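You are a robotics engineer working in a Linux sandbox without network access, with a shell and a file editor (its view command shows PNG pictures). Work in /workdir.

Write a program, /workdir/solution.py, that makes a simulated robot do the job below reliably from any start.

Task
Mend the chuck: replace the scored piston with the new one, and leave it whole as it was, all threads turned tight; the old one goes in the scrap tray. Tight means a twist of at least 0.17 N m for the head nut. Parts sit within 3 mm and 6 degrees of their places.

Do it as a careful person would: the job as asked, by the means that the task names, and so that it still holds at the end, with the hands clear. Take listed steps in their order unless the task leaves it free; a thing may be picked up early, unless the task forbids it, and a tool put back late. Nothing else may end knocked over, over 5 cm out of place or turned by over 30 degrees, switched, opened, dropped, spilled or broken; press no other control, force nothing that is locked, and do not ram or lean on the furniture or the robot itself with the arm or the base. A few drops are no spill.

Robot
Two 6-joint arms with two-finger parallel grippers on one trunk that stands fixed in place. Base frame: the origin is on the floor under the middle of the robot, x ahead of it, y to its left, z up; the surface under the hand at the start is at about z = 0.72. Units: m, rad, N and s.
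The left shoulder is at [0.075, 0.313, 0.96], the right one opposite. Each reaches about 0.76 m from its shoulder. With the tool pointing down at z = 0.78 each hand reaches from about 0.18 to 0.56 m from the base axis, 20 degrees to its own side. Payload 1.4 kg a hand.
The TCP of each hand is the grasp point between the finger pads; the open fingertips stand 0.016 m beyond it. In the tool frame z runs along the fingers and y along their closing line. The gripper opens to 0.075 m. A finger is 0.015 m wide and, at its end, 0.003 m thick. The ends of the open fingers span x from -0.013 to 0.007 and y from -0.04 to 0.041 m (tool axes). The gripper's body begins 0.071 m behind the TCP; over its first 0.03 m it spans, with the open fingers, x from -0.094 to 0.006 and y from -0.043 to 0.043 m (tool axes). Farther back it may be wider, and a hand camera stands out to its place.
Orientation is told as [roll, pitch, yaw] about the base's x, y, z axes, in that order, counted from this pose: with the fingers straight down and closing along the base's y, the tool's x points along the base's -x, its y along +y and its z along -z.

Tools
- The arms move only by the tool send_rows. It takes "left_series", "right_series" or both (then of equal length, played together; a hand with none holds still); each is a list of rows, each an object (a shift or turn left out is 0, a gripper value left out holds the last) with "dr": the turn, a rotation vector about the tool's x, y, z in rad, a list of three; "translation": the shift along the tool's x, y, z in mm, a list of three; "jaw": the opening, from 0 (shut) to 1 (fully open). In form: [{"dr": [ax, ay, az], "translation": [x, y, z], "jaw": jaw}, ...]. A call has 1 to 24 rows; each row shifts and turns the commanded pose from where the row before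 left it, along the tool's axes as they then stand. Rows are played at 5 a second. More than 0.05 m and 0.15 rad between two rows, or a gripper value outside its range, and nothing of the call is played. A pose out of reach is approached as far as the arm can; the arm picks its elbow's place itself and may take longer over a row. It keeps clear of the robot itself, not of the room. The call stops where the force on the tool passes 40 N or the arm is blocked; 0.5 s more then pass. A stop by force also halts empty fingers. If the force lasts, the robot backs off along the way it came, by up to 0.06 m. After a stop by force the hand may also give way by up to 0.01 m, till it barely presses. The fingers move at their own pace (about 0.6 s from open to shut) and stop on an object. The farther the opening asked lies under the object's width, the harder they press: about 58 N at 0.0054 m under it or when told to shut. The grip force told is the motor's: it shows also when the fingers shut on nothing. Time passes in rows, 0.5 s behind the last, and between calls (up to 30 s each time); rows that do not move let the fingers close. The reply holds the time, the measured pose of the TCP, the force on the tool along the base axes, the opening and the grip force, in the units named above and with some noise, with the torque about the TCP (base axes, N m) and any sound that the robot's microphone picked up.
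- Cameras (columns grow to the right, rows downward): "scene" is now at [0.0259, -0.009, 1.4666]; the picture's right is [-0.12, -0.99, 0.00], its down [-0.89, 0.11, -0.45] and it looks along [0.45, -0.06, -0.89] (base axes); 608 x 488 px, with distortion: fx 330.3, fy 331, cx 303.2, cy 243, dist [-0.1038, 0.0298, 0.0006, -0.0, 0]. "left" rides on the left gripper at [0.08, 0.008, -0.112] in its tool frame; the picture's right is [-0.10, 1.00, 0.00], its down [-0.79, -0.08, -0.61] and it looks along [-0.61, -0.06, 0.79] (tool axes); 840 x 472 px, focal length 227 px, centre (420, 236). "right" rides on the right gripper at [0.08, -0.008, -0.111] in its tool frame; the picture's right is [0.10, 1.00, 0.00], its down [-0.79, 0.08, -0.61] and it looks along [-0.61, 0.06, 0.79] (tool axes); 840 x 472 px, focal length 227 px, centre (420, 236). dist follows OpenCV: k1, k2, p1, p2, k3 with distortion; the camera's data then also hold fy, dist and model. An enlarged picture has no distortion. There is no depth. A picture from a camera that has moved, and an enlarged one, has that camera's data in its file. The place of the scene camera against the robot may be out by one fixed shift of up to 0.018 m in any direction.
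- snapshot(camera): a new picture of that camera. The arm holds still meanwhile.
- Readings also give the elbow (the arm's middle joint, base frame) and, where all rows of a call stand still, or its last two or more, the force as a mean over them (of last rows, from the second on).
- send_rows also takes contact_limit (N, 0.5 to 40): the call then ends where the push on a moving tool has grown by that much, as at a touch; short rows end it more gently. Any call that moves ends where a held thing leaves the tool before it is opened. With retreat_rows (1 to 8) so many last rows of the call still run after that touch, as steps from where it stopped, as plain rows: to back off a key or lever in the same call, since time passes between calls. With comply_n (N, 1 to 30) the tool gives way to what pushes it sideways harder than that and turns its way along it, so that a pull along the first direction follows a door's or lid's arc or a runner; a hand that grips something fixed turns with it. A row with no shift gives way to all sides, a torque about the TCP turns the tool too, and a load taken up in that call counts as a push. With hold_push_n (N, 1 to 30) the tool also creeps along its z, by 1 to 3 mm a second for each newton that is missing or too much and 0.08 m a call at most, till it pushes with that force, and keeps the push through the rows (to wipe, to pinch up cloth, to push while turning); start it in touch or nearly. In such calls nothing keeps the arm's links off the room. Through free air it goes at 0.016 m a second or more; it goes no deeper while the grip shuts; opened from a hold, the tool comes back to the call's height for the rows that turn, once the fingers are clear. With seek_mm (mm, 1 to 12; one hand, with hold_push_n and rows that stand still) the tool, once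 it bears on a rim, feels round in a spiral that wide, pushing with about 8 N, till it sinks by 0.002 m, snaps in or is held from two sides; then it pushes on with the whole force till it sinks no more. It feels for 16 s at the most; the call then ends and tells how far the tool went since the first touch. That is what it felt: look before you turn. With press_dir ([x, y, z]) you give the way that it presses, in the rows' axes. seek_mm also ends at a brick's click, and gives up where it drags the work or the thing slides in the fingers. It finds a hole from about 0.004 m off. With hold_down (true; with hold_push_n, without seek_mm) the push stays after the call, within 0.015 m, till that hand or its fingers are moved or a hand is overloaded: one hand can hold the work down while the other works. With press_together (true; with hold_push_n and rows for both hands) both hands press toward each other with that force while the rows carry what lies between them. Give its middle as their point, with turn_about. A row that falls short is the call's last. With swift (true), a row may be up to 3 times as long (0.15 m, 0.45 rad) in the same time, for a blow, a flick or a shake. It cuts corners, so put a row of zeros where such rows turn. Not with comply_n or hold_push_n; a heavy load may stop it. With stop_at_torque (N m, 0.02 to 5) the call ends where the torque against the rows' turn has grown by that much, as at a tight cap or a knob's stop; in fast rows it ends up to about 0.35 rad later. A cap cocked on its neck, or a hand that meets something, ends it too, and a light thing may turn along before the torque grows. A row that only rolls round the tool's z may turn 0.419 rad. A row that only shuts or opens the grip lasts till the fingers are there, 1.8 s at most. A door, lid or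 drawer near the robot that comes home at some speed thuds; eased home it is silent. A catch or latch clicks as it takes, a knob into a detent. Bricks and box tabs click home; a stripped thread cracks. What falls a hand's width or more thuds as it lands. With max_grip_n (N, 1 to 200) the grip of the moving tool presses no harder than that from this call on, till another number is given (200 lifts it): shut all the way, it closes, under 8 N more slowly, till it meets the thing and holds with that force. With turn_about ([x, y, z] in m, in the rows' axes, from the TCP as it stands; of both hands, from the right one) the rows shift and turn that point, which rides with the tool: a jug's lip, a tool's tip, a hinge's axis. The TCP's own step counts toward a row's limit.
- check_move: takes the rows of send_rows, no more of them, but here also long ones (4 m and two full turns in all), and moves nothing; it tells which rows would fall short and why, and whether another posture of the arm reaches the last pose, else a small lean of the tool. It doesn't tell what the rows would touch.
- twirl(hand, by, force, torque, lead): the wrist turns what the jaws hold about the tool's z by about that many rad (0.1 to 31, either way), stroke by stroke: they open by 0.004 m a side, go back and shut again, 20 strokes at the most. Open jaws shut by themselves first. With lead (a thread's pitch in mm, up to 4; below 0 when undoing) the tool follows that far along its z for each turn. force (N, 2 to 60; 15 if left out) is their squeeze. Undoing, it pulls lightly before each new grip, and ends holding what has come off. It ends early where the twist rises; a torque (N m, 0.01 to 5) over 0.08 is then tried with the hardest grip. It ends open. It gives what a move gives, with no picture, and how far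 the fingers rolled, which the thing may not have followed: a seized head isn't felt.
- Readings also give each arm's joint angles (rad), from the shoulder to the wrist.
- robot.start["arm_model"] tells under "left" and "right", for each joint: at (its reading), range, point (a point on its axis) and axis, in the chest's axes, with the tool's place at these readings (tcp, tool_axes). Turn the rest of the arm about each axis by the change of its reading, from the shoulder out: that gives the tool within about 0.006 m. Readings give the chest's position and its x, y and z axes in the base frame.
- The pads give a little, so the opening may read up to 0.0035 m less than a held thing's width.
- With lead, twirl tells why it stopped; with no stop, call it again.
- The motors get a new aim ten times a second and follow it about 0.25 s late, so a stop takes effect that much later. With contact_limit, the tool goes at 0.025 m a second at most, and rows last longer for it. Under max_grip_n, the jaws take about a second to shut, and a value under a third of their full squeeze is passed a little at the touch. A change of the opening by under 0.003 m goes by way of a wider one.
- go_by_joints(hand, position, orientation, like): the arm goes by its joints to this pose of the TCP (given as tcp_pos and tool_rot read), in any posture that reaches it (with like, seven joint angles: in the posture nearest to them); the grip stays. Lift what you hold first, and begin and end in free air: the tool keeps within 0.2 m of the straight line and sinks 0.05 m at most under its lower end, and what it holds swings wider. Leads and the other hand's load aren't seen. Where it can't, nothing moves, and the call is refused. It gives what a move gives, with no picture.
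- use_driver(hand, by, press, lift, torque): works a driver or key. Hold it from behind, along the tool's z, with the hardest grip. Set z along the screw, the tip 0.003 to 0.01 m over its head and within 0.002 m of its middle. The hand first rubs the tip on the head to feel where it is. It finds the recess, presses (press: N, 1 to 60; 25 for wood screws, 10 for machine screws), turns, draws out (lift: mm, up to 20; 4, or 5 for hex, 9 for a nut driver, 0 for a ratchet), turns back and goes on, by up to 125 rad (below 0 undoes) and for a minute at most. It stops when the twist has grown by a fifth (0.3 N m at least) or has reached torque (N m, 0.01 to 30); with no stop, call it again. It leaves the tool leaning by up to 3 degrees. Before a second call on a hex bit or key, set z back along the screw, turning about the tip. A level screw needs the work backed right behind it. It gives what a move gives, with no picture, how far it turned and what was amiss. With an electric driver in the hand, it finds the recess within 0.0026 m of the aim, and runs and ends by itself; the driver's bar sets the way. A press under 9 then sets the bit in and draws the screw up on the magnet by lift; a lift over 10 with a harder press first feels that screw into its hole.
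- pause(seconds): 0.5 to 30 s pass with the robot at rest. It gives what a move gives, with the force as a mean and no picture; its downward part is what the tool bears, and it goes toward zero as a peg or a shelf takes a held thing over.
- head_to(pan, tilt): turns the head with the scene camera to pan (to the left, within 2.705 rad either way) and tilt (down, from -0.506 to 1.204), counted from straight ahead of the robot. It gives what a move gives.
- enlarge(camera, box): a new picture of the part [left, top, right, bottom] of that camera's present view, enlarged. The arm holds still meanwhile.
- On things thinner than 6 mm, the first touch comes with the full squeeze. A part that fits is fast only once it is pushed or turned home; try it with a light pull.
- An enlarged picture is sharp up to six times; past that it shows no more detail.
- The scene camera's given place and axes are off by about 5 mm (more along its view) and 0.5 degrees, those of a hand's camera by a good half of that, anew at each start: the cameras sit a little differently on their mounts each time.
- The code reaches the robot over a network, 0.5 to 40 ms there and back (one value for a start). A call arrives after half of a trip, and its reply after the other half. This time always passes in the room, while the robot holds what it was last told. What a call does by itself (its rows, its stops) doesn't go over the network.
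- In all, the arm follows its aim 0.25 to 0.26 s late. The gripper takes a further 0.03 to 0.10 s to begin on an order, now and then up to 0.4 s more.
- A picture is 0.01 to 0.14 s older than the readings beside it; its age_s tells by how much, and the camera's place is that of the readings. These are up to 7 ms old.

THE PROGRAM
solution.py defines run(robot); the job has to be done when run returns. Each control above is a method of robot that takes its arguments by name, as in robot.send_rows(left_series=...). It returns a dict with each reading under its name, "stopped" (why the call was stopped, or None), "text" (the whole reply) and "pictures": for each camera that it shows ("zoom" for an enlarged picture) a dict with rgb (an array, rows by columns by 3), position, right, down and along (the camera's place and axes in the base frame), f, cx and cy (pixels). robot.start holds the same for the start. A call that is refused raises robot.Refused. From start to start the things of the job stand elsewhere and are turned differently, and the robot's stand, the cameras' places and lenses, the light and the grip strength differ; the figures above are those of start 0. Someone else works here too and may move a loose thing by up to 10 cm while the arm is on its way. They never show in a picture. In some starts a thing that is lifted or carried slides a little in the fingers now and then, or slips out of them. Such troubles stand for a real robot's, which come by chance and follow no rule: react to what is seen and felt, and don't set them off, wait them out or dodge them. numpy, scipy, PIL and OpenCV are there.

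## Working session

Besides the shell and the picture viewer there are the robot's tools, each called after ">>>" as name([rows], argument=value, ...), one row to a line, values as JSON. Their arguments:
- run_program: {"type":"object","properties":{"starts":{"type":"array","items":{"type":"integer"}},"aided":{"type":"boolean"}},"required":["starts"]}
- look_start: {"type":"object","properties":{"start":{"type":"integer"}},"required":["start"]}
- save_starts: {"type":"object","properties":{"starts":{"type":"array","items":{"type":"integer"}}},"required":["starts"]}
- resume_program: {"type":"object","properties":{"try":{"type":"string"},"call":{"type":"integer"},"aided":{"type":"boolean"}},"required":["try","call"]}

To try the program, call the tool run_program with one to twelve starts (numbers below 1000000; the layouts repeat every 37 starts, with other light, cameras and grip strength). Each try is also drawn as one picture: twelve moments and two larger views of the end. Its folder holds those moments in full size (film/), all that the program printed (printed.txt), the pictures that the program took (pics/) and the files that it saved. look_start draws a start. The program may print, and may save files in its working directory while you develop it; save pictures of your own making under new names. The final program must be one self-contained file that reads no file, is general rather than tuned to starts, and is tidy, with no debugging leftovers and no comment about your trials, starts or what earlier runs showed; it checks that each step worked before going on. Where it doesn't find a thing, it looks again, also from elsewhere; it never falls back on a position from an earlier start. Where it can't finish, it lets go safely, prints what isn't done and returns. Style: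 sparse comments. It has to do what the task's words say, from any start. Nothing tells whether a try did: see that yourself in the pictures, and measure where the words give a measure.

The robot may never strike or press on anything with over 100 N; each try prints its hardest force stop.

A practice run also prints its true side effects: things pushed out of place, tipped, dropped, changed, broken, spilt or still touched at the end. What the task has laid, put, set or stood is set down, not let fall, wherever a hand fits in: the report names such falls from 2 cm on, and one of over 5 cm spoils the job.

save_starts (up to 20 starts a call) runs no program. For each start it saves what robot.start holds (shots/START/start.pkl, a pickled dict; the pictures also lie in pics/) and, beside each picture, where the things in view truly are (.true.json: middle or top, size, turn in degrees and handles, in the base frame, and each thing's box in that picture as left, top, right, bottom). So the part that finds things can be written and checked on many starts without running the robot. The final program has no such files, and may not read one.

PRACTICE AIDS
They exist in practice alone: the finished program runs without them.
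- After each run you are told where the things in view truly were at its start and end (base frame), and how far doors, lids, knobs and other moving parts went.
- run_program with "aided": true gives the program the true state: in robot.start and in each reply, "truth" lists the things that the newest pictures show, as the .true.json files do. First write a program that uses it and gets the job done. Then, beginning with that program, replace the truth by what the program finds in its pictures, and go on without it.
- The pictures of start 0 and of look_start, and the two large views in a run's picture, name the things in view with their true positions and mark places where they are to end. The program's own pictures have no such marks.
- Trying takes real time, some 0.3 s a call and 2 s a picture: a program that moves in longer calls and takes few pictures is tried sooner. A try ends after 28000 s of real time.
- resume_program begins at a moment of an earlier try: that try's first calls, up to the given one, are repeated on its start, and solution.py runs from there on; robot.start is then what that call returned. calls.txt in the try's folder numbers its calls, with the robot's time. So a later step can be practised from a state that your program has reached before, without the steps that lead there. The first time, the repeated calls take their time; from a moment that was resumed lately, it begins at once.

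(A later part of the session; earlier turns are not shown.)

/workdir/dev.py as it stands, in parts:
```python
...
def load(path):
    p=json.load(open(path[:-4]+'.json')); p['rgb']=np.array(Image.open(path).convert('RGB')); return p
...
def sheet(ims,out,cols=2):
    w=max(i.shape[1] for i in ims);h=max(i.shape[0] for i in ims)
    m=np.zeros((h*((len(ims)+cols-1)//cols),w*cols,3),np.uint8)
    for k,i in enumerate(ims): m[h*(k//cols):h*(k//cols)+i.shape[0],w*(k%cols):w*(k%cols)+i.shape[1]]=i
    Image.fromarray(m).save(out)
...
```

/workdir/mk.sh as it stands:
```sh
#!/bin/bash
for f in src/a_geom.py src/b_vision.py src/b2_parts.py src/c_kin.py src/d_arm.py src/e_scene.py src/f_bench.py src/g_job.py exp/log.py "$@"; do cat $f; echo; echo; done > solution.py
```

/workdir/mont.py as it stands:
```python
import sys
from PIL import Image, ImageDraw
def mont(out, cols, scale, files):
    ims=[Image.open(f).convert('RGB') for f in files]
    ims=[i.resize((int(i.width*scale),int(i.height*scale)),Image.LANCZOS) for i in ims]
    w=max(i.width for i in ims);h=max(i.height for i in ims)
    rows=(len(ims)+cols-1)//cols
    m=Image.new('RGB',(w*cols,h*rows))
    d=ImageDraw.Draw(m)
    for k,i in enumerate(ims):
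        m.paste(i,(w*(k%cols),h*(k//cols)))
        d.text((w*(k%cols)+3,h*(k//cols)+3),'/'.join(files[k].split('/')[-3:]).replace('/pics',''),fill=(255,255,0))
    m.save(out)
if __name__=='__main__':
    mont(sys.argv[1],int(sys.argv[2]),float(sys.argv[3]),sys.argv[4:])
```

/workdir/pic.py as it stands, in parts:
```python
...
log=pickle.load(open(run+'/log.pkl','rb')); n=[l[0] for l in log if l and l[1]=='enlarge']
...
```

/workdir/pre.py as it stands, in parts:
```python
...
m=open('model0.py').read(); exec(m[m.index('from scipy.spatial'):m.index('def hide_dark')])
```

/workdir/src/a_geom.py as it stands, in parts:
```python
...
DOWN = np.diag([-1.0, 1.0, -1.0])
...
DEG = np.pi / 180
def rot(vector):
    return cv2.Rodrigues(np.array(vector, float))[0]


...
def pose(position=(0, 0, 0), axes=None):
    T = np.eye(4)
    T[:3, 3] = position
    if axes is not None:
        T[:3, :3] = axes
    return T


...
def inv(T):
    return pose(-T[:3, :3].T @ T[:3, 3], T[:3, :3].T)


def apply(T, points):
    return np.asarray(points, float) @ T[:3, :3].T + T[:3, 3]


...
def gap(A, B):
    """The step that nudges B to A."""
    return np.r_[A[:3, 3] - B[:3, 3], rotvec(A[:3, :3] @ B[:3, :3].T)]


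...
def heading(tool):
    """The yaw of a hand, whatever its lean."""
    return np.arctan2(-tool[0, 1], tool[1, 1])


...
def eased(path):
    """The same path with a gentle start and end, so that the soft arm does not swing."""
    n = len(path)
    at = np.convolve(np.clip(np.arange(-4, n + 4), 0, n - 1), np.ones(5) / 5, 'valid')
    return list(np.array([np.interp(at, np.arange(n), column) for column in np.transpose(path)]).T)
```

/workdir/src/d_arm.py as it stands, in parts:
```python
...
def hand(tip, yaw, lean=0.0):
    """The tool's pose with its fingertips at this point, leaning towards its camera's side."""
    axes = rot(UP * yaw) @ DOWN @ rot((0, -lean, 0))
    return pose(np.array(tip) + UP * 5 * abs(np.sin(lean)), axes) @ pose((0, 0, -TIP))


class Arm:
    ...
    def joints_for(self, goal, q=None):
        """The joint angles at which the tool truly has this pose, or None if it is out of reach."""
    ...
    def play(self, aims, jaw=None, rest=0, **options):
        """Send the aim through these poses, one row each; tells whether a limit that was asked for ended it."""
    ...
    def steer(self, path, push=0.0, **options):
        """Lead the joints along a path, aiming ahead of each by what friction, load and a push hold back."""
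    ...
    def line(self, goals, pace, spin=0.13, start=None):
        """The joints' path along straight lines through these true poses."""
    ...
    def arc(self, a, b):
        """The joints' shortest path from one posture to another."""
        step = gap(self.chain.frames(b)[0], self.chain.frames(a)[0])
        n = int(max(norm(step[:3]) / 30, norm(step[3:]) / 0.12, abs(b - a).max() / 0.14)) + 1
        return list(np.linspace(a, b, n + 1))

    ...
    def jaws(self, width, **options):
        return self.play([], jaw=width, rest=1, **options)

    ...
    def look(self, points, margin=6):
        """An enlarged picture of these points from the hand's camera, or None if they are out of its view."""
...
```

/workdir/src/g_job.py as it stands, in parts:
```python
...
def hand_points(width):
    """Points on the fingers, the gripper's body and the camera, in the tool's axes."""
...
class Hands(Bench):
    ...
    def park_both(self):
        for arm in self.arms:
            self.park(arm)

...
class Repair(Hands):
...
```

```bash
cd /workdir && f=runs/017_start12/out.txt; awk '/STEP 11/,/TROUBLE 485/' $f | cut -c1-260 | head -70; tail -22 $f | cut -c1-160
```

```text
STEP 11 put_on ['head nut'] call 442 cpu 37
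SWEEP [  12.   -140.82   81.18]
  travel left [379.  90. 773.] level 840.0 clash 0 17
  fix 444 0.67 491 [ 0.12 -1.14 -0.12  0.41  0.06  0.18]
  see 445 head nut 20 0 ('0.80 78', array([382.17,  89.27, 720.  ]), array([-0.1 ,  0.98, -0.  , -0.01, -0.02, -0.  ]))
  held 457 head nut 0.74 64 [ 1.1 -0.5  0.   0.  -0.  -0. ] 0.80 61 [-0.2 -0.6  1.7  0.  -0.9 -0. ]
  travel left [483.  86. 868.] level 840.0 clash 0 25
  sway [-0.97  1.7   0.23  0.11  0.04 -0.08]
  held 462 head nut 0.73 65 [ 0.   0.1  0.   0.  -0.  -0. ] 0.76 61 [-1.3 -0.1  1.8  0.1 -1.  -0.1]
  held 471 head nut 0.71 64 [-0. -0.  0.  0. -0. -0.] 0.75 61 [-1.3 -0.2  1.8  0.1 -0.8 -0. ]
  fix 472 0.70 409 [-4.98 -5.39 -1.98 -0.02 -0.06 -0.92]
  lined up 480 [ 9.68 10.8   8.07  0.34 -2.21  0.28]
482 on stud 7.3 T [493.   96.1 853. ] aim-read [ -5.4  -0.3 -11.8   1.1   1.6   0.3] F [-11.4   4.7   1.1] M [-0.03  0.   -0.05] w 23.8 58
483 started 1.5 T [491.3  91.6 847.2] aim-read [-12.8   0.9  -8.8   1.3   3.4   0.1] F [-7.8  3.5  0.5] M [-0.06 -0.08  0.05] w 23.8 58
484 pulled 10.1 T [495.8  95.1 857.3] aim-read [-4.2 -5.   3.9 -0.1  0.7 -0.1] F [ 9.1 -4.1  0. ] M [0.03 0.05 0.03] w 23.8 58
   TRUTH [('head nut', [0.385, 0.149, 0.729], -112.0, 0), ('head nut', [0.499, 0.092, 0.836], 74.0, 4)]
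TROUBLE 484 the left hand does not reach its goal
   TRUTH [('new piston', [0.485, 0.128, 0.788], 18.0, 0), ('head gasket', [0.486, 0.128, 0.789], -90.0, 0), ('jaw head', [0.485, 0.128, 0.808], -90.0, 0), ('head nut', [0.385, 0.149, 0.729], -112.0, 0), ('head nut', [0.499, 0.092, 0.836], 74.0, 4), ('scrap tra
SWEEP [  12.   -140.82   81.18]
TROUBLE 485 the left hand does not reach its goal
    try: exp(s); print('DONE',file=old)
         ~~~^^^
  File "solution.py", line 1616, in exp
    print('STEP',k,s[0].__name__,[p.name for p in s[1:]],'call',len(robot.log),'cpu %.0f'%time.process_time()); j.persist(*s)
                                                                                                                ~~~~~~~~~^^^^
  File "solution.py", line 1552, in persist
    return step(*parts)
  File "solution.py", line 1530, in put_on
    self.start_thread(part)
    ~~~~~~~~~~~~~~~~~^^^^^^
  File "solution.py", line 1454, in start_thread
    tool = self.line_up(seat, attempt)
  File "solution.py", line 1356, in line_up
    self.travel(arm, raised(seat, part.entry + 14) @ inv(part.in_hand))
    ~~~~~~~~~~~^^^^^^^^^^^^^^^^^^^^^^^^^^^^^^^^^^^^^^^^^^^^^^^^^^^^^^^^
  File "solution.py", line 1115, in travel
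    up, down = arm.line([ends[0]], 20), arm.line([goal], 15, start=ends[1])
                                        ~~~~~~~~^^^^^^^^^^^^^^^^^^^^^^^^^^^
  File "solution.py", line 651, in line
    raise Trouble(f'the {self.side} hand does not reach its goal')
sol.Trouble: the left hand does not reach its goal
```

```bash
cd /workdir && cat pic.py; cat > lg.py <<'E'
import sys,pickle,numpy as np
np.set_printoptions(precision=1,suppress=True,linewidth=200)
run,a,b=sys.argv[1],int(sys.argv[2]),int(sys.argv[3])
for e in pickle.load(open(f'runs/{run}/log.pkl','rb')):
    if e and a<=e[0]<=b:
        n,name,k,r=e
        side='left' if 'left_series' in k else 'right' if 'right_series' in k else None
        if not side: print(n,name,k); continue
        rows=k[side+'_series']
        print(n,'%.0f'%r['t'],len(rows),'r',np.array(r[side+'_tcp_pos'])*1000,np.degrees(r[side+'_tool_rot']),'F',np.array(r[side+'_force']),'w %.1f %.0f'%(r[side+'_grip_width']*1000,r[side+'_finger_force']),'q',np.degrees(r[side+'_joint angles'])[[0,1,3,4,5,6]].round(),{x:y for x,y in k.items() if 'series' not in x} or '',r['stopped'] or '')
E
python3 lg.py 017_start12 456 484; echo; python3 lg.py 017_start16 384 399; echo; python3 lg.py 017_start8 103 113
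```

```text
import sys,pickle,glob,subprocess
run='runs/'+sys.argv[1]
log=pickle.load(open(run+'/log.pkl','rb')); n=[l[0] for l in log if l and l[1]=='enlarge']
F=sorted(glob.glob(run+'/pics/*_zoom.png'),key=lambda f:int(f.split('/')[-1].split('_')[0]))
if len(n)!=len(F): print('count',len(n),len(F))
m=dict(zip(n,F))
subprocess.run(['python3','mont.py','/tmp/m.png',sys.argv[2],sys.argv[3]]+[m[int(a)] for a in sys.argv[4:]])
456 601 4 r [390.8  97.2 749.9] [  2.  -11.1 -31.3] F [-6.6  1.1  5.9] w 23.8 58 q [ 32.  41. 103.  25.  92.   1.]  
457 enlarge {'camera': 'left', 'box': [361, 146, 476, 272]}
458 606 24 r [463.9  74.8 840. ] [ 8.  -9.4 72.4] F [-9.8  0.5  0.2] w 23.8 58 q [ 27.  58.  51.  81.  98. 100.]  
459 608 4 r [464.5  74.  839.8] [  8.7 -10.   78.6] F [-5.1 -0.7  2.2] w 23.8 58 q [ 27.  59.  48.  84.  97. 107.]  
460 enlarge {'camera': 'left', 'box': [359, 145, 475, 270]}
461 609 1 r [464.5  74.  839.8] [  8.7 -10.   78.6] F [-5.9 -1.8  1.5] w 23.8 57 q [ 27.  59.  48.  84.  97. 107.]  
462 enlarge {'camera': 'left', 'box': [359, 145, 475, 270]}
463 610 4 r [465.   73.9 839.3] [ 8.8 -9.4 78.9] F [-9.8  0.6  1.5] w 23.8 58 q [ 26.  59.  48.  84.  97. 107.]  
464 611 4 r [465.8  74.  839.7] [  8.3 -10.   80.3] F [ 6.8 -9.9  3.7] w 23.8 58 q [ 27.  58.  49.  84.  97. 108.]  
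465 613 4 r [466.   73.6 839.5] [  8.  -11.1  81.6] F [ 0.2 -5.7  1.5] w 23.8 58 q [ 27.  59.  48.  84.  98. 110.]  
466 614 4 r [466.   73.2 839.7] [  6.9 -12.7  81.5] F [-1.6 -6.4  0.4] w 23.8 58 q [ 28.  58.  50.  83. 100. 111.]  
467 616 4 r [466.2  73.4 839.8] [  6.6 -12.7  81.3] F [  5.6 -10.9   0.2] w 23.8 58 q [ 28.  58.  50.  83. 100. 111.]  
468 617 4 r [466.5  74.  840.2] [  6.4 -13.   81.6] F [-13.6  -0.9  -0.8] w 23.8 58 q [ 28.  57.  51.  83. 100. 111.]  
469 618 3 r [466.1  74.5 840.8] [  5.5 -13.   81.7] F [-7.8 -5.  -1.9] w 23.8 58 q [ 28.  56.  53.  81. 100. 111.]  
470 619 3 r [466.5  74.6 841.6] [  4.7 -13.   82. ] F [  6.1 -13.8  -1.4] w 23.8 58 q [ 28.  55.  54.  80. 101. 111.]  
471 enlarge {'camera': 'left', 'box': [359, 145, 476, 270]}
472 enlarge {'camera': 'left', 'box': [298, 101, 475, 323]}
473 621 4 r [467.   75.  846.9] [  4.1 -13.   81.4] F [ -2.2 -11.9  -2.6] w 23.8 58 q [ 28.  54.  55.  79. 101. 110.]  
474 622 4 r [512.2 118.3 857.9] [ -4.5 -20.5  88.3] F [ 2.2 -0.2 -2. ] w 23.8 58 q [ 24.  54.  52.  77. 111. 112.]  
475 623 4 r [519.1 118.8 866.6] [ -7.  -21.2  88.3] F [-7.1  3.5 -2.5] w 23.8 58 q [ 24.  53.  52.  76. 112. 112.]  
476 625 5 r [515.5 115.  861.8] [ -5.3 -19.7  86. ] F [-7.6  3.3 -1.1] w 23.8 58 q [ 24.  53.  53.  76. 110. 110.]  
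477 626 4 r [512.8 112.6 856.1] [ -3.8 -18.   85.6] F [-13.9   5.6  -2.2] w 23.8 58 q [ 24.  54.  53.  76. 108. 109.]  
478 628 4 r [507.9 107.4 855.8] [ -2.4 -16.8  84.8] F [-9.1  5.2 -0.4] w 23.8 58 q [ 24.  55.  52.  77. 107. 109.]  
479 629 3 r [505.  102.8 857. ] [ -1.2 -14.8  84.7] F [ 9.3 -5.   0.7] w 23.8 58 q [ 24.  55.  51.  78. 104. 109.]  
480 630 2 r [499.6  99.3 854.8] [  0.8 -15.1  84. ] F [-7.5  3.8 -1.8] w 23.8 58 q [ 25.  57.  48.  81. 104. 109.]  
481 632 8 r [499.4  97.4 854.4] [  1.4 -14.7  83.9] F [-8.6  4.9 -1. ] w 23.8 58 q [ 25.  58.  46.  82. 103. 109.]  
482 633 2 r [501.5 100.4 853.9] [  1.1 -14.4  83.7] F [-11.4   4.7   1.1] w 23.8 58 q [ 24.  57.  47.  81. 103. 109.]  
483 636 12 r [492.7  90.9 846.3] [   1.1  -11.7 -138.5] F [-7.8  3.5  0.5] w 23.8 58 q [  27.   52.   59.   73.   79. -112.] {'swift': True} 
484 637 4 r [498.4  96.9 856.2] [   1.9  -10.9 -138.4] F [ 9.1 -4.1  0. ] w 23.8 58 q [  26.   51.   58.   73.   79. -112.]  

384 511 21 r [437.1 125.1 777.1] [ -0.4 -13.7 -23.8] F [0.8 0.6 0.6] w 46.9 0 q [25. 40. 97. 29. 90.  1.]  
385 enlarge {'camera': 'left', 'box': [410, 152, 769, 386]}
386 enlarge {'camera': 'left', 'box': [327, 92, 493, 253]}
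387 512 2 r [437.6 128.5 762.8] [ -0.9 -13.7 -23.2] F [ 5.9 -4.3 -2. ] w 46.9 0 q [24. 42. 98. 26. 89.  1.]  
388 513 1 r [437.9 124.8 763.5] [ -0.8 -13.8 -23.5] F [ 2.5 -0.1 -2. ] w 46.9 0 q [25. 42. 97. 27. 89.  1.]  
389 514 1 r [437.5 125.3 761.8] [ -0.8 -13.9 -23.6] F [0.5 0.  0.8] w 46.9 0 q [25. 42. 98. 26. 89.  1.]  
390 515 4 r [437.7 124.9 755. ] [ -0.3 -14.2 -23.4] F [-3.2  1.4  5.7] w 46.9 0 q [25. 43. 98. 25. 90.  1.]  
391 516 3 r [438.5 126.6 755. ] [ -0.4 -13.9 -23.1] F [-7.2  1.8  8.6] w 46.8 0 q [24. 43. 98. 25. 90.  1.]  
392 517 3 r [438.6 126.7 754.5] [ -0.3 -13.9 -23.1] F [-8.9  2.1 10.4] w 46.8 0 q [25. 43. 98. 25. 90.  1.]  
393 518 2 r [438.6 126.6 754. ] [ -0.2 -13.9 -23.2] F [-11.1   3.7  13.6] w 46.8 0 q [25. 43. 98. 25. 90.  1.]  
394 519 2 r [438.8 127.  753.6] [ -0.1 -13.9 -23.1] F [-11.8   2.   14.1] w 46.7 0 q [25. 43. 98. 25. 90.  1.]  
395 520 2 r [438.8 126.5 753.5] [  0.  -13.8 -23.1] F [-11.8   3.6  16.5] w 46.7 0 q [25. 44. 98. 25. 90.  1.]  
396 521 2 r [438.7 126.9 752.9] [  0.  -13.6 -23. ] F [-12.6   3.1  19.8] w 46.7 0 q [25. 44. 98. 25. 90.  1.]  
397 522 2 r [438.8 126.7 752.6] [  0.  -13.6 -23. ] F [-14.8   3.4  20.6] w 46.7 0 q [25. 44. 98. 25. 90.  1.]  
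398 523 1 r [450.3 128.9 753.2] [ -0.4 -15.3 -22.6] F [-6.4  3.7 17.8] w 0.0 41 q [23. 44. 97. 24. 90.  1.] {'max_grip_n': 200} 
399 524 1 r [443.1 114.1 753.7] [ -2.1 -15.6 -24.5] F [-9.7 -0.6 19.6] w 39.6 0 q [25. 44. 97. 23. 88.  1.] {'max_grip_n': 200} 

103 enlarge {'camera': 'left', 'box': [354, 108, 479, 229]}
104 159 22 r [537.7  86.2 856.5] [   3.6  -31.  -111.5] F [-4.8  0.4 -1.2] w 44.5 0 q [ 19.  64.  35.  78.  59. -91.]  
105 enlarge {'camera': 'left', 'box': [93, 0, 499, 234]}
106 160 2 r [544.   79.5 845.3] [   5.4  -31.  -113.1] F [-3.   1.7 -0.3] w 44.5 0 q [ 19.  65.  35.  75.  59. -91.]  
107 160 1 r [538.8  81.4 841.3] [   4.2  -31.  -112.4] F [ 8.1 -1.8  0.1] w 44.5 0 q [ 19.  65.  38.  75.  59. -91.]  
108 161 1 r [541.3  79.9 849.3] [   5.9  -31.1 -113.2] F [17.2 -5.4  1. ] w 44.5 0 q [ 19.  63.  39.  74.  59. -91.]  
109 162 1 r [540.2  80.4 850.6] [   5.5  -31.1 -113. ] F [ 4.8 -1.6  1.6] w 23.0 53 q [ 19.  63.  38.  74.  59. -91.] {'max_grip_n': 200} 
110 164 8 r [540.5  57.3 870.4] [ -7.5 -32.6  61.8] F [ 5.1 -2.5  1.3] w 23.0 52 q [ 32.  66.  29.  79. 123.  90.] {'swift': True} 
111 165 2 r [539.3  57.7 869.6] [ -5.7 -32.9  58.9] F [-22.6  16.8  -4.4] w 23.0 52 q [ 32.  67.  27.  80. 123.  88.]  
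112 enlarge {'camera': 'left', 'box': [360, 142, 474, 261]}
113 169 24 r [528.1 119.7 892.7] [ -6.4 -26.   22.3] F [-0.6  0.4  0.6] w 0.0 36 q [ 22.  39.  73.  44. 103.  40.]  stopped in row 12 (left hand): the held thing left the tool; the commanded pose is now the measured one
```

View /workdir/runs/017_start16/film.png

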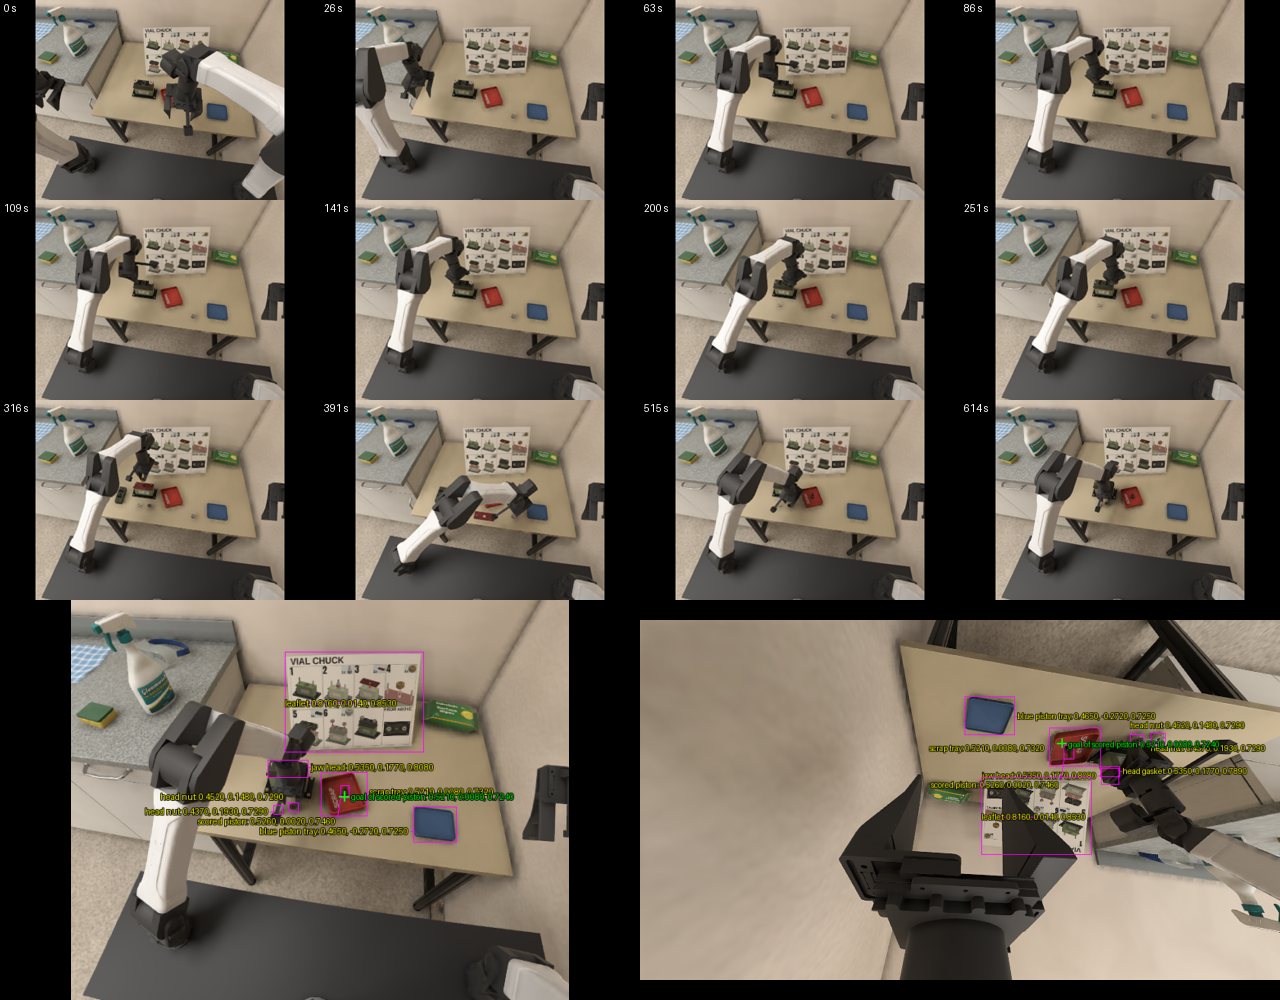

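```bash
cd /workdir && ls runs/017_start16/film/ && python3 - <<'E'
from PIL import Image
import glob
for f in sorted(glob.glob('runs/017_start16/film/*'))[-3:]: print(f,Image.open(f).size)
E
cat dev.py | head -60; cat replay.py
```

```text
00_0s.png
01_26s.png
02_63s.png
03_86s.png
04_109s.png
05_141s.png
06_200s.png
07_251s.png
08_316s.png
09_391s.png
10_515s.png
11_614s.png
runs/017_start16/film/09_391s.png (640, 400)
runs/017_start16/film/10_515s.png (640, 400)
runs/017_start16/film/11_614s.png (640, 400)
import json,glob,pickle,sys
from PIL import Image
def load(path):
    p=json.load(open(path[:-4]+'.json')); p['rgb']=np.array(Image.open(path).convert('RGB')); return p
def draw(shot,outl,k=1,crop=None):
    im=cv2.resize(shot.rgb,None,fx=k,fy=k,interpolation=cv2.INTER_CUBIC)
    for o in outl:
        w=getattr(o,'weight',np.ones(len(o.pixels)))
        for p,a in zip(o.pixels,w):
            cv2.circle(im,tuple((((p+.5)*k-.5)*16).astype(int)),12,(0,255,0) if a>.5 else (255,255,0) if a>.25 else (255,0,255),-1,cv2.LINE_AA,4)
    if crop:
        P=np.vstack([o.pixels for o in outl]); a=np.maximum(P.min(0)-crop,0)*k;b=(P.max(0)+crop)*k
        im=im[int(a[1]):int(b[1]),int(a[0]):int(b[0])]
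    return im
def sheet(ims,out,cols=2):
    w=max(i.shape[1] for i in ims);h=max(i.shape[0] for i in ims)
    m=np.zeros((h*((len(ims)+cols-1)//cols),w*cols,3),np.uint8)
    for k,i in enumerate(ims): m[h*(k//cols):h*(k//cols)+i.shape[0],w*(k%cols):w*(k%cols)+i.shape[1]]=i
    Image.fromarray(m).save(out)
np.set_printoptions(precision=2,suppress=True,linewidth=170)
def picmap(run):
    log=pickle.load(open(run+'/log.pkl','rb')); n=[l[0] for l in log if l and l[1]=='enlarge']
    return dict(zip(n,sorted(glob.glob(run+'/pics/*_zoom.png'),key=lambda f:int(f.split('/')[-1].split('_')[0]))))
"""Replays a run's own solution.py against its logged replies."""
import sys,os,types,pickle,glob,json,io,contextlib
import numpy as np
from PIL import Image
class End(BaseException): pass
class Tape:
    class Refused(Exception): pass
    def __init__(s,run,until=None):
        s.run=run='/workdir/runs/'+run; s.tape=pickle.load(open(run+'/log.pkl','rb')); s.n=0; s.until=until or len(s.tape)
        f=run+'/start.pkl'
        s.start=pickle.load(open(f if os.path.exists(f) else '/workdir/shots/%s/start.pkl'%run.split('start')[-1],'rb'))
        s.pics=dict(zip([l[0] for l in s.tape if l[1]=='enlarge'],sorted(glob.glob(run+'/pics/*_zoom.png'),key=lambda f:int(f.split('/')[-1].split('_')[0]))))
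    def __getattr__(s,name):
        def f(**k):
            if s.n>=s.until: raise End()
            l=s.tape[s.n]; s.n+=1
            if l[1]!=name: print('DIVERGED',l[0],l[1],name,file=sys.stderr); raise End()
            r=dict(l[3])
            if name=='enlarge':
                p=json.load(open(s.pics[l[0]][:-4]+'.json')); p['rgb']=np.array(Image.open(s.pics[l[0]]).convert('RGB')); r['pictures']={'zoom':p}
            return r
        return f
def module(run):
    m=types.ModuleType('sol'); sys.modules['sol']=m
    exec(compile(open('/workdir/runs/'+run+'/solution.py').read(),'solution.py','exec'),m.__dict__)
    m.keep=lambda *a:None
    return m
def play(m,run,until=None):
    t=Tape(run,until); s=m.Spy(t); jobs=[]; init=m.Bench.__init__
    def hook(j,r): jobs.append(j); init(j,r)
    m.Bench.__init__=hook; out=io.StringIO()
    with contextlib.redirect_stdout(out):
        try: m.exp(s)
        except End: pass
        except m.Trouble: pass
    m.Bench.__init__=init
    return jobs[0],out.getvalue()
```

```bash
cd /workdir && cat > exp/e11.py <<'E'
def exp(robot):
    j=Repair(robot); j.park_both(); L,R=j.arms
    def to(a,T): a.steer(eased(a.arc(a.line([a.T],10)[0],a.joints_for(T))))
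    to(L,hand((380,130,900),-90*DEG,50*DEG))
    out=[]
    for yaw in (0,90,-85):
        to(R,hand((380 if yaw else 340,-130,880),yaw*DEG,0))
        for w in (75,44,0):
            R.jaws(w); L.play([],rest=1)
            s=L.look(apply(R.T,[(x,y,z) for x in(-130,120) for y in(-70,70) for z in(30,-220)]))
            out.append((s.rgb,s.T,s.f,s.centre,R.T,w))
    pickle.dump(out,open('views.pkl','wb'))
E
./mk.sh exp/e11.py
```

```text
(no output)
```

>>> run_program(starts=[6], aided=true)

```text
start 6: the program ran to its end; ended at 41 s after 34 calls; force stops 0; side effects: none; picture: runs/018_start6/film.png
truly, at the start (base frame, m): new piston middle [0.361, -0.088, 0.742], turned -23.0 degrees; head gasket middle [0.485, 0.228, 0.788], turned -90.0 degrees; jaw head middle [0.485, 0.228, 0.808], turned -90.0 degrees; head nut middle [0.485, 0.273, 0.826], turned -90.0 degrees; head nut middle [0.485, 0.183, 0.826], turned -90.0 degrees; scrap tray top [0.565, -0.222, 0.724], turned -90.0 degrees; blue piston tray middle [0.415, -0.222, 0.725], turned -90.0 degrees; spray bottle trigger middle [0.566, 0.662, 1.125], turned to -0.0 degrees (shut 0.0, open 20.0); spray bottle middle [0.6, 0.65, 1.035], turned -20.0 degrees; scrap tray middle [0.565, -0.222, 0.732], turned -90.0 degrees; sponge middle [0.52, 0.82, 0.916]
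truly, at the end (base frame, m): new piston middle [0.361, -0.088, 0.742], turned -23.0 degrees; head gasket middle [0.485, 0.228, 0.788], turned -90.0 degrees; jaw head middle [0.485, 0.228, 0.808], turned -90.0 degrees; scrap tray top [0.565, -0.222, 0.724], turned -90.0 degrees; blue piston tray middle [0.415, -0.222, 0.725], turned -90.0 degrees; scrap tray middle [0.565, -0.222, 0.732], turned -90.0 degrees; leaflet middle [0.755, 0.171, 0.853], turned -77.0 degrees
truly, parts that move: spray bottle trigger turns from 0 (shut) to 20 (open) degrees: -0 at the start, -0 to -0 on the way, -0 at the end
DONE
```

```bash
cd /workdir && cat pre.py; cat > t17.py <<'E'
exec(open('pre.py').read())
exec(open('src/g_job.py').read().split('def grip_of')[0])
V=pickle.load(open('runs/018_start6/views.pkl','rb')); ims=[]
for k in (0,1,2,4):
    rgb,T,f,c,R,w=V[k]; im=rgb.copy(); print(im.shape)
    P=apply(inv(T)@R,hand_points(w)); p=c+f*P[:,:2]/P[:,2:]
    for q in p: cv2.circle(im,tuple(q.astype(int)),3,(0,255,0),-1)
    ims.append(im)
sheet(ims,'/tmp/m.png',2)
E
python3 t17.py
```

```text
import glob
for f in sorted(glob.glob('src/*.py'),key=lambda f:f.replace('b2_','b_z'))+['exp/log.py','dev.py']: exec(compile(open(f).read(),f,'exec'))
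m=open('model0.py').read(); exec(m[m.index('from scipy.spatial'):m.index('def hide_dark')])
(472, 840, 3)
(472, 840, 3)
(472, 840, 3)
(472, 840, 3)
```

View /tmp/m.png

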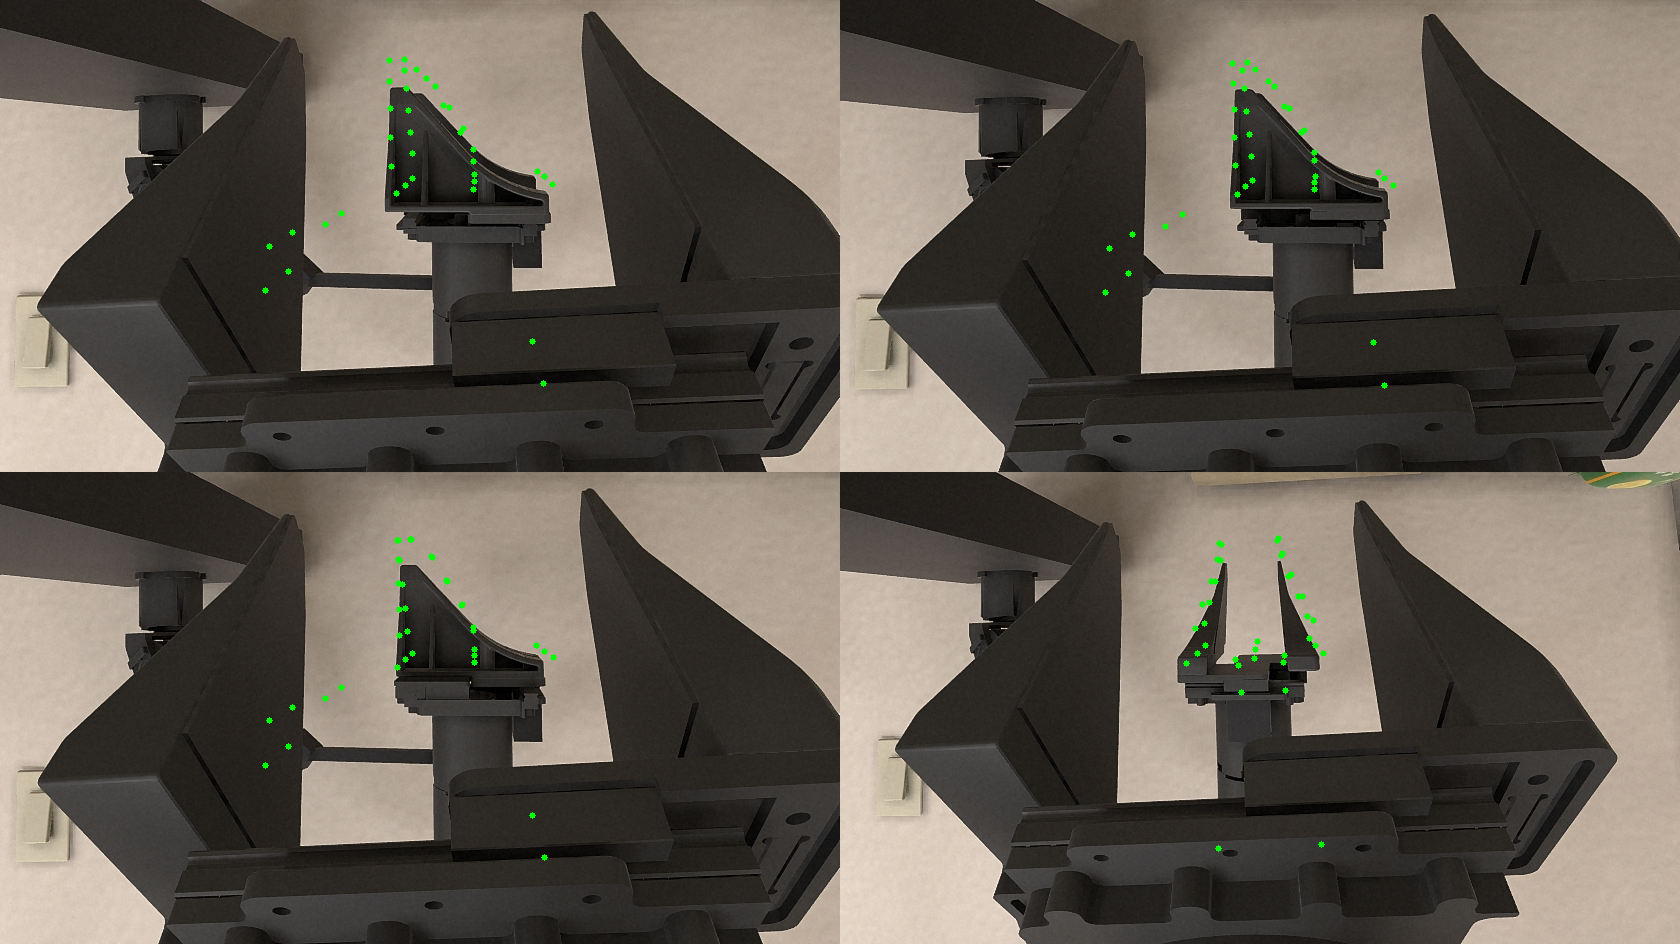

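```bash
cd /workdir && python3 pic.py 017_start12 3 0.6 457 460 472 && python3 - <<'E'
import pickle,numpy as np
np.set_printoptions(precision=1,suppress=True,linewidth=200)
exec(open('src/a_geom.py').read())
L={e[0]:e for e in pickle.load(open('runs/017_start12/log.pkl','rb'))}
r=L[456][3]; T=pose(np.array(r['left_tcp_pos'])*1000,Rotation.from_euler('xyz',r['left_tool_rot']).as_matrix()@DOWN)
for n in (458,459):
  for row in L[n][2]['left_series']:
    T=T@pose(row['translation'],rot(row['dr'])); print(n,T[:3,3],round(heading(T)/DEG))
print(L[458][3]['text'])
E
```

```text
458 [390.5  97.6 735.7] -32
458 [390.8  98.2 743.9] -32
458 [391.4  98.8 756. ] -32
458 [391.8  99.2 771.9] -32
458 [392.2  99.5 791.6] -32
458 [392.4  99.9 811.3] -32
458 [392.7 100.4 831. ] -32
458 [392.9 100.8 850.6] -32
458 [395.3  98.6 847. ] -24
458 [399.2  96.  847.9] -18
458 [403.4  93.2 848.9] -11
458 [407.9  90.4 849.7] -4
458 [412.8  87.8 850.3] 3
458 [418.1  85.3 850.8] 10
458 [423.7  83.1 851. ] 16
458 [429.6  81.3 851.1] 23
458 [435.7  79.9 850.9] 30
458 [442.2  79.  850.5] 37
458 [448.8  78.7 850. ] 43
458 [455.5  79.  849.2] 50
458 [462.3  80.  848.3] 57
458 [469.1  81.6 847.2] 64
458 [475.9  84.  846. ] 70
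458 [482.5  87.1 844.8] 77
459 [487.6  90.1 843.7] 82
459 [488.9  90.9 843.4] 84
459 [488.9  90.9 843.4] 84
459 [488.9  90.9 843.4] 84
t: 606.5
left_tcp_pos: [0.4639, 0.0748, 0.84]
left_tool_rot: [0.139, -0.164, 1.263]
left_force: [-9.8, 0.5, 0.2]
left_moment: [-0.01, -0.02, -0.08]
left_grip_width: 0.0238
left_finger_force: 58.4
left_joint angles: [0.466, 1.004, 0.0, 0.883, 1.421, 1.709, 1.754]
left_elbow: [0.2768, 0.1911, 1.1019]
right_tcp_pos: [0.2678, -0.3231, 1.0756]
right_tool_rot: [-0.018, -0.426, 0.05]
right_force: [0.3, 0.1, -0.5]
right_moment: [-0.02, -0.02, 0.01]
right_grip_width: 0.0238
right_finger_force: 0.0
right_joint angles: [-0.122, -0.382, 0.0, 1.752, 1.347, 1.517, -0.157]
right_elbow: [-0.018, -0.2901, 1.205]
left joints allow a turn about the tool's z of: [0.524, -0.175]
chest position: [0.0001, 0.0001, 0.9601]
chest axes: [[1.0, 0.0, 0.0001], [0.0, 1.0, 0.0], [-0.0001, 0.0, 1.0]]
head pan, tilt: [0.005, 1.051]
```

View /tmp/m.png

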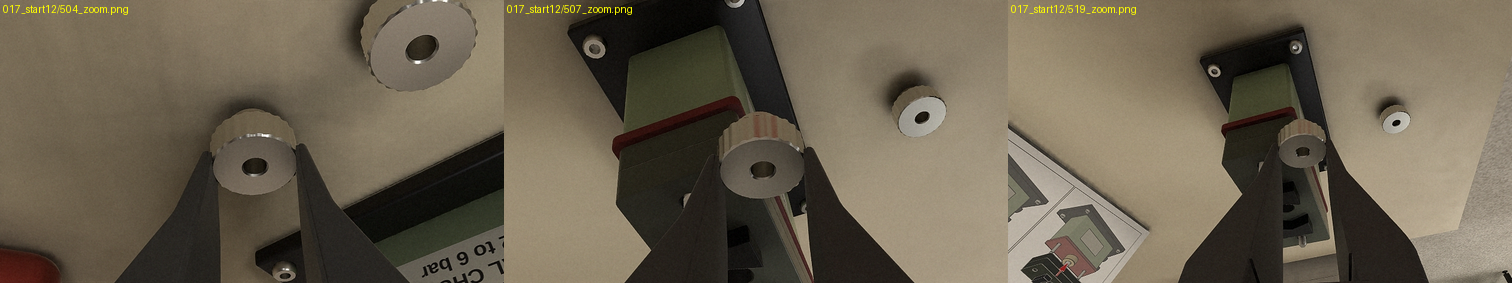

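```bash
cd /workdir && cat > cmdlog.py <<'E'
import pickle,numpy as np,sys
np.set_printoptions(precision=1,suppress=True,linewidth=200)
exec(open('src/a_geom.py').read())
def rd(r,s): return pose(np.array(r[s+'_tcp_pos'])*1000,Rotation.from_euler('xyz',r[s+'_tool_rot']).as_matrix()@DOWN)
def walk(run):
    st=pickle.load(open(f'runs/{run}/start.pkl','rb')); C={s:rd(st,s) for s in('left','right')}
    for n,name,k,r in pickle.load(open(f'runs/{run}/log.pkl','rb')):
        for s in C:
            if s+'_series' in k:
                for row in k[s+'_series']: C[s]=C[s]@pose(row['translation'],rot(row.get('dr',(0,0,0))))
                if r['stopped']: C[s]=rd(r,s)
                yield n,s,k,r,C[s],rd(r,s)
if __name__=='__main__':
    run,a,b=sys.argv[1],int(sys.argv[2]),int(sys.argv[3])
    for n,s,k,r,C,R in walk(run):
        if a<=n<=b: print(n,len(k[s+'_series']),'r',R[:3,3],'yaw %.0f'%(heading(R)/DEG),'cmd-read',gap(C,R)/[1,1,1,DEG,DEG,DEG],'F',np.array(r[s+'_force']),'w %.1f %.0f'%(r[s+'_grip_width']*1000,r[s+'_finger_force']),'q',np.degrees(r[s+'_joint angles'])[[0,1,3,4,5,6]].round(),r['stopped'] or '')
E
python3 cmdlog.py 017_start12 443 459; echo; python3 cmdlog.py 017_start8 85 113; python3 pic.py 017_start8 2 0.7 105 112
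```

```text
443 20 r [382.6  86.5 772.6] yaw -31 cmd-read [ 0.3 -0.7 -6.7  0.4 -0.  -0.3] F [0.  0.2 2.2] w 46.8 0 q [ 34.  38. 102.  29.  91.   2.] 
446 2 r [384.   89.7 761.1] yaw -31 cmd-read [ 1.2  0.7 -6.8 -0.1 -0.  -0.2] F [-0.2 -1.   1.3] w 46.8 0 q [ 33.  40. 103.  27.  91.   2.] 
447 4 r [383.2  89.5 750.9] yaw -31 cmd-read [  1.7   0.4 -15.2   0.2   0.5   0.1] F [-5.   1.6  6.3] w 46.8 0 q [ 33.  41. 104.  24.  91.   2.] 
448 2 r [383.3  89.5 751.1] yaw -31 cmd-read [  3.7  -0.5 -18.1   0.1   0.2  -0.5] F [-8.   3.8  8.1] w 46.8 0 q [ 33.  41. 104.  25.  91.   2.] 
449 2 r [383.5  89.2 750.7] yaw -31 cmd-read [  3.5  -0.3 -21.7  -0.1   0.4  -0.7] F [-10.3   5.1  11.5] w 46.8 0 q [ 33.  41. 104.  25.  91.   2.] 
450 2 r [383.   89.6 751.1] yaw -31 cmd-read [  3.9  -0.7 -26.1  -0.7   0.1  -0.9] F [-10.9   6.   12.6] w 46.8 0 q [ 33.  41. 103.  26.  92.   3.] 
451 2 r [383.3  89.7 750.6] yaw -31 cmd-read [  1.8   0.3 -30.7  -0.9   0.5  -1.2] F [-13.3   5.2  15. ] w 46.6 0 q [ 34.  41. 103.  25.  92.   3.] 
452 2 r [383.6  89.5 750.1] yaw -31 cmd-read [  1.3   0.1 -34.2  -1.2   0.7  -1.5] F [-11.1   3.   19.4] w 46.8 0 q [ 34.  41. 103.  25.  92.   3.] 
453 2 r [384.   89.5 749.7] yaw -31 cmd-read [  0.7  -0.2 -37.8  -1.6   1.1  -1.9] F [-11.7   3.1  19.8] w 46.6 0 q [ 34.  41. 103.  25.  92.   3.] 
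454 2 r [384.4  89.3 749.2] yaw -31 cmd-read [ -0.1  -0.5 -41.2  -1.9   1.5  -2.2] F [-11.8   3.5  23.2] w 46.6 0 q [ 34.  41. 103.  25.  92.   3.] 
455 1 r [390.6  95.9 747.4] yaw -30 cmd-read [ -6.3  -7.1 -39.4  -2.7   2.5  -2.8] F [-13.6   5.6  22. ] w 23.8 58 q [ 33.  42. 103.  24.  93.   2.] 
456 4 r [390.8  97.2 749.9] yaw -31 cmd-read [  3.9  -3.2 -13.2  -1.2  -0.1  -1.1] F [-6.6  1.1  5.9] w 23.8 58 q [ 32.  41. 103.  25.  92.   1.] 
458 24 r [463.9  74.8 840. ] yaw 74 cmd-read [22.1  9.3 -8.   1.5 -4.1  1.8] F [-9.8  0.5  0.2] w 23.8 58 q [ 27.  58.  51.  81.  98. 100.] 
459 4 r [464.5  74.  839.8] yaw 80 cmd-read [28.  13.8 -9.2  2.4 -5.2  1.9] F [-5.1 -0.7  2.2] w 23.8 58 q [ 27.  59.  48.  84.  97. 107.] 

85 11 r [538.6 166.6 847.2] yaw -131 cmd-read [-1.4  0.3 -0.9  0.6  0.2 -0.1] F [ 0.1 -0.7 -1.2] w 43.7 0 q [  17.   54.   54.   73.   80. -115.] 
86 1 r [537.3 164.6 846.2] yaw -131 cmd-read [ 0.5  0.2  3.8  0.3 -0.3  0.1] F [-5.6  1.4 -1.8] w 43.7 0 q [  17.   54.   55.   72.   80. -115.] 
87 1 r [537.  166.1 845.8] yaw -131 cmd-read [ 0.8 -1.3  4.2  0.2 -0.5 -0.1] F [-6.3  1.5  0.2] w 23.6 52 q [  17.   54.   55.   72.   80. -114.] 
88 11 r [532.9 163.  855.8] yaw 97 cmd-read [ 0.4 -1.9  0.1 -0.2  0.3  0.2] F [-6.   2.2 -0.5] w 23.6 51 q [ 16.  53.  54.  75. 102. 113.] 
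89 1 r [535.6 164.1 867.6] yaw 97 cmd-read [-0.9 -0.7 -0.5 -0.1  0.4  0.1] F [-6.9  2.5 -1.8] w 23.6 52 q [ 15.  54.  51.  77. 102. 113.] 
91 24 r [438.7 144.8 819.5] yaw -23 cmd-read [-0.1 -1.4  0.2  0.  -0.  -0.2] F [-5.1  2.3  1. ] w 23.6 52 q [23. 33. 98. 33. 91. -0.] 
92 6 r [437.9 142.6 763.7] yaw -23 cmd-read [ 0.2  0.8 -1.4 -0.   0.2 -0. ] F [ 1.7 -0.3  3.1] w 23.6 53 q [ 23.  40. 102.  23.  91.  -0.] 
94 1 r [438.1 142.9 763.8] yaw -23 cmd-read [ 0.   0.5 -1.5  0.1  0.1  0. ] F [ 0.1 -0.6  0.6] w 23.6 52 q [ 23.  40. 102.  23.  91.  -0.] 
97 2 r [438.5 146.5 757.1] yaw -23 cmd-read [ 3.9  0.4 -3.7 -0.1 -0.3  0.2] F [-0.9 -1.2  3.7] w 23.6 52 q [ 23.  41. 102.  22.  91.  -0.] 
98 1 r [438.4 146.7 756.8] yaw -23 cmd-read [ 5.3 -0.1 -5.7 -0.3 -0.4  0.4] F [-6.3  0.7  4.7] w 23.6 52 q [ 23.  41. 102.  22.  91.  -0.] 
99 7 r [438.6 146.3 755. ] yaw -23 cmd-read [  4.2   1.1 -23.1  -0.4  -0.2   0.4] F [-14.2   3.9  14.6] w 23.6 52 q [ 23.  41. 102.  22.  92.  -0.] 
100 1 r [438.  146.4 757.7] yaw -22 cmd-read [ 2.5 -0.6 -6.2 -0.3 -0.2  0. ] F [ 0.3 -1.5  0.8] w 23.6 52 q [ 23.  41. 102.  22.  92.  -0.] 
101 1 r [436.9 142.9 757.2] yaw -23 cmd-read [ 3.6  2.9 -5.7  0.5 -0.4  0.5] F [-5.2 -0.3  5.7] w 38.4 0 q [ 23.  41. 102.  22.  91.  -0.] 
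102 4 r [439.4 144.3 781.8] yaw -23 cmd-read [ 1.3 -0.5  5.4  0.1 -0.3  0.1] F [-0.3 -0.5 -3. ] w 38.6 0 q [ 23.  38. 100.  27.  91.  -0.] 
104 22 r [537.7  86.2 856.5] yaw -110 cmd-read [ 2.8 -1.8  4.8 -0.4 -0.7 -0.3] F [-4.8  0.4 -1.2] w 44.5 0 q [ 19.  64.  35.  78.  59. -91.] 
106 2 r [544.   79.5 845.3] yaw -110 cmd-read [-0.7 -1.2  0.  -0.1 -0.2 -0.2] F [-3.   1.7 -0.3] w 44.5 0 q [ 19.  65.  35.  75.  59. -91.] 
107 1 r [538.8  81.4 841.3] yaw -110 cmd-read [ 2.2 -2.3  5.3 -0.3 -0.9  0.1] F [ 8.1 -1.8  0.1] w 44.5 0 q [ 19.  65.  38.  75.  59. -91.] 
108 1 r [541.3  79.9 849.3] yaw -110 cmd-read [ 0.7 -1.9  2.9  0.1  0.  -0.2] F [17.2 -5.4  1. ] w 44.5 0 q [ 19.  63.  39.  74.  59. -91.] 
109 1 r [540.2  80.4 850.6] yaw -110 cmd-read [ 1.8 -2.4  1.6 -0.  -0.3 -0.2] F [ 4.8 -1.6  1.6] w 23.0 53 q [ 19.  63.  38.  74.  59. -91.] 
110 8 r [540.5  57.3 870.4] yaw 58 cmd-read [-12.    6.4 -13.7   3.1   3.4  -0.1] F [ 5.1 -2.5  1.3] w 23.0 52 q [ 32.  66.  29.  79. 123.  90.] 
111 2 r [539.3  57.7 869.6] yaw 56 cmd-read [-10.    6.8  -2.4   2.1   2.1   1.9] F [-22.6  16.8  -4.4] w 23.0 52 q [ 32.  67.  27.  80. 123.  88.] 
113 24 r [528.1 119.7 892.7] yaw 19 cmd-read [0. 0. 0. 0. 0. 0.] F [-0.6  0.4  0.6] w 0.0 36 q [ 22.  39.  73.  44. 103.  40.] stopped in row 12 (left hand): the held thing left the tool; the commanded pose is now the measured one
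```

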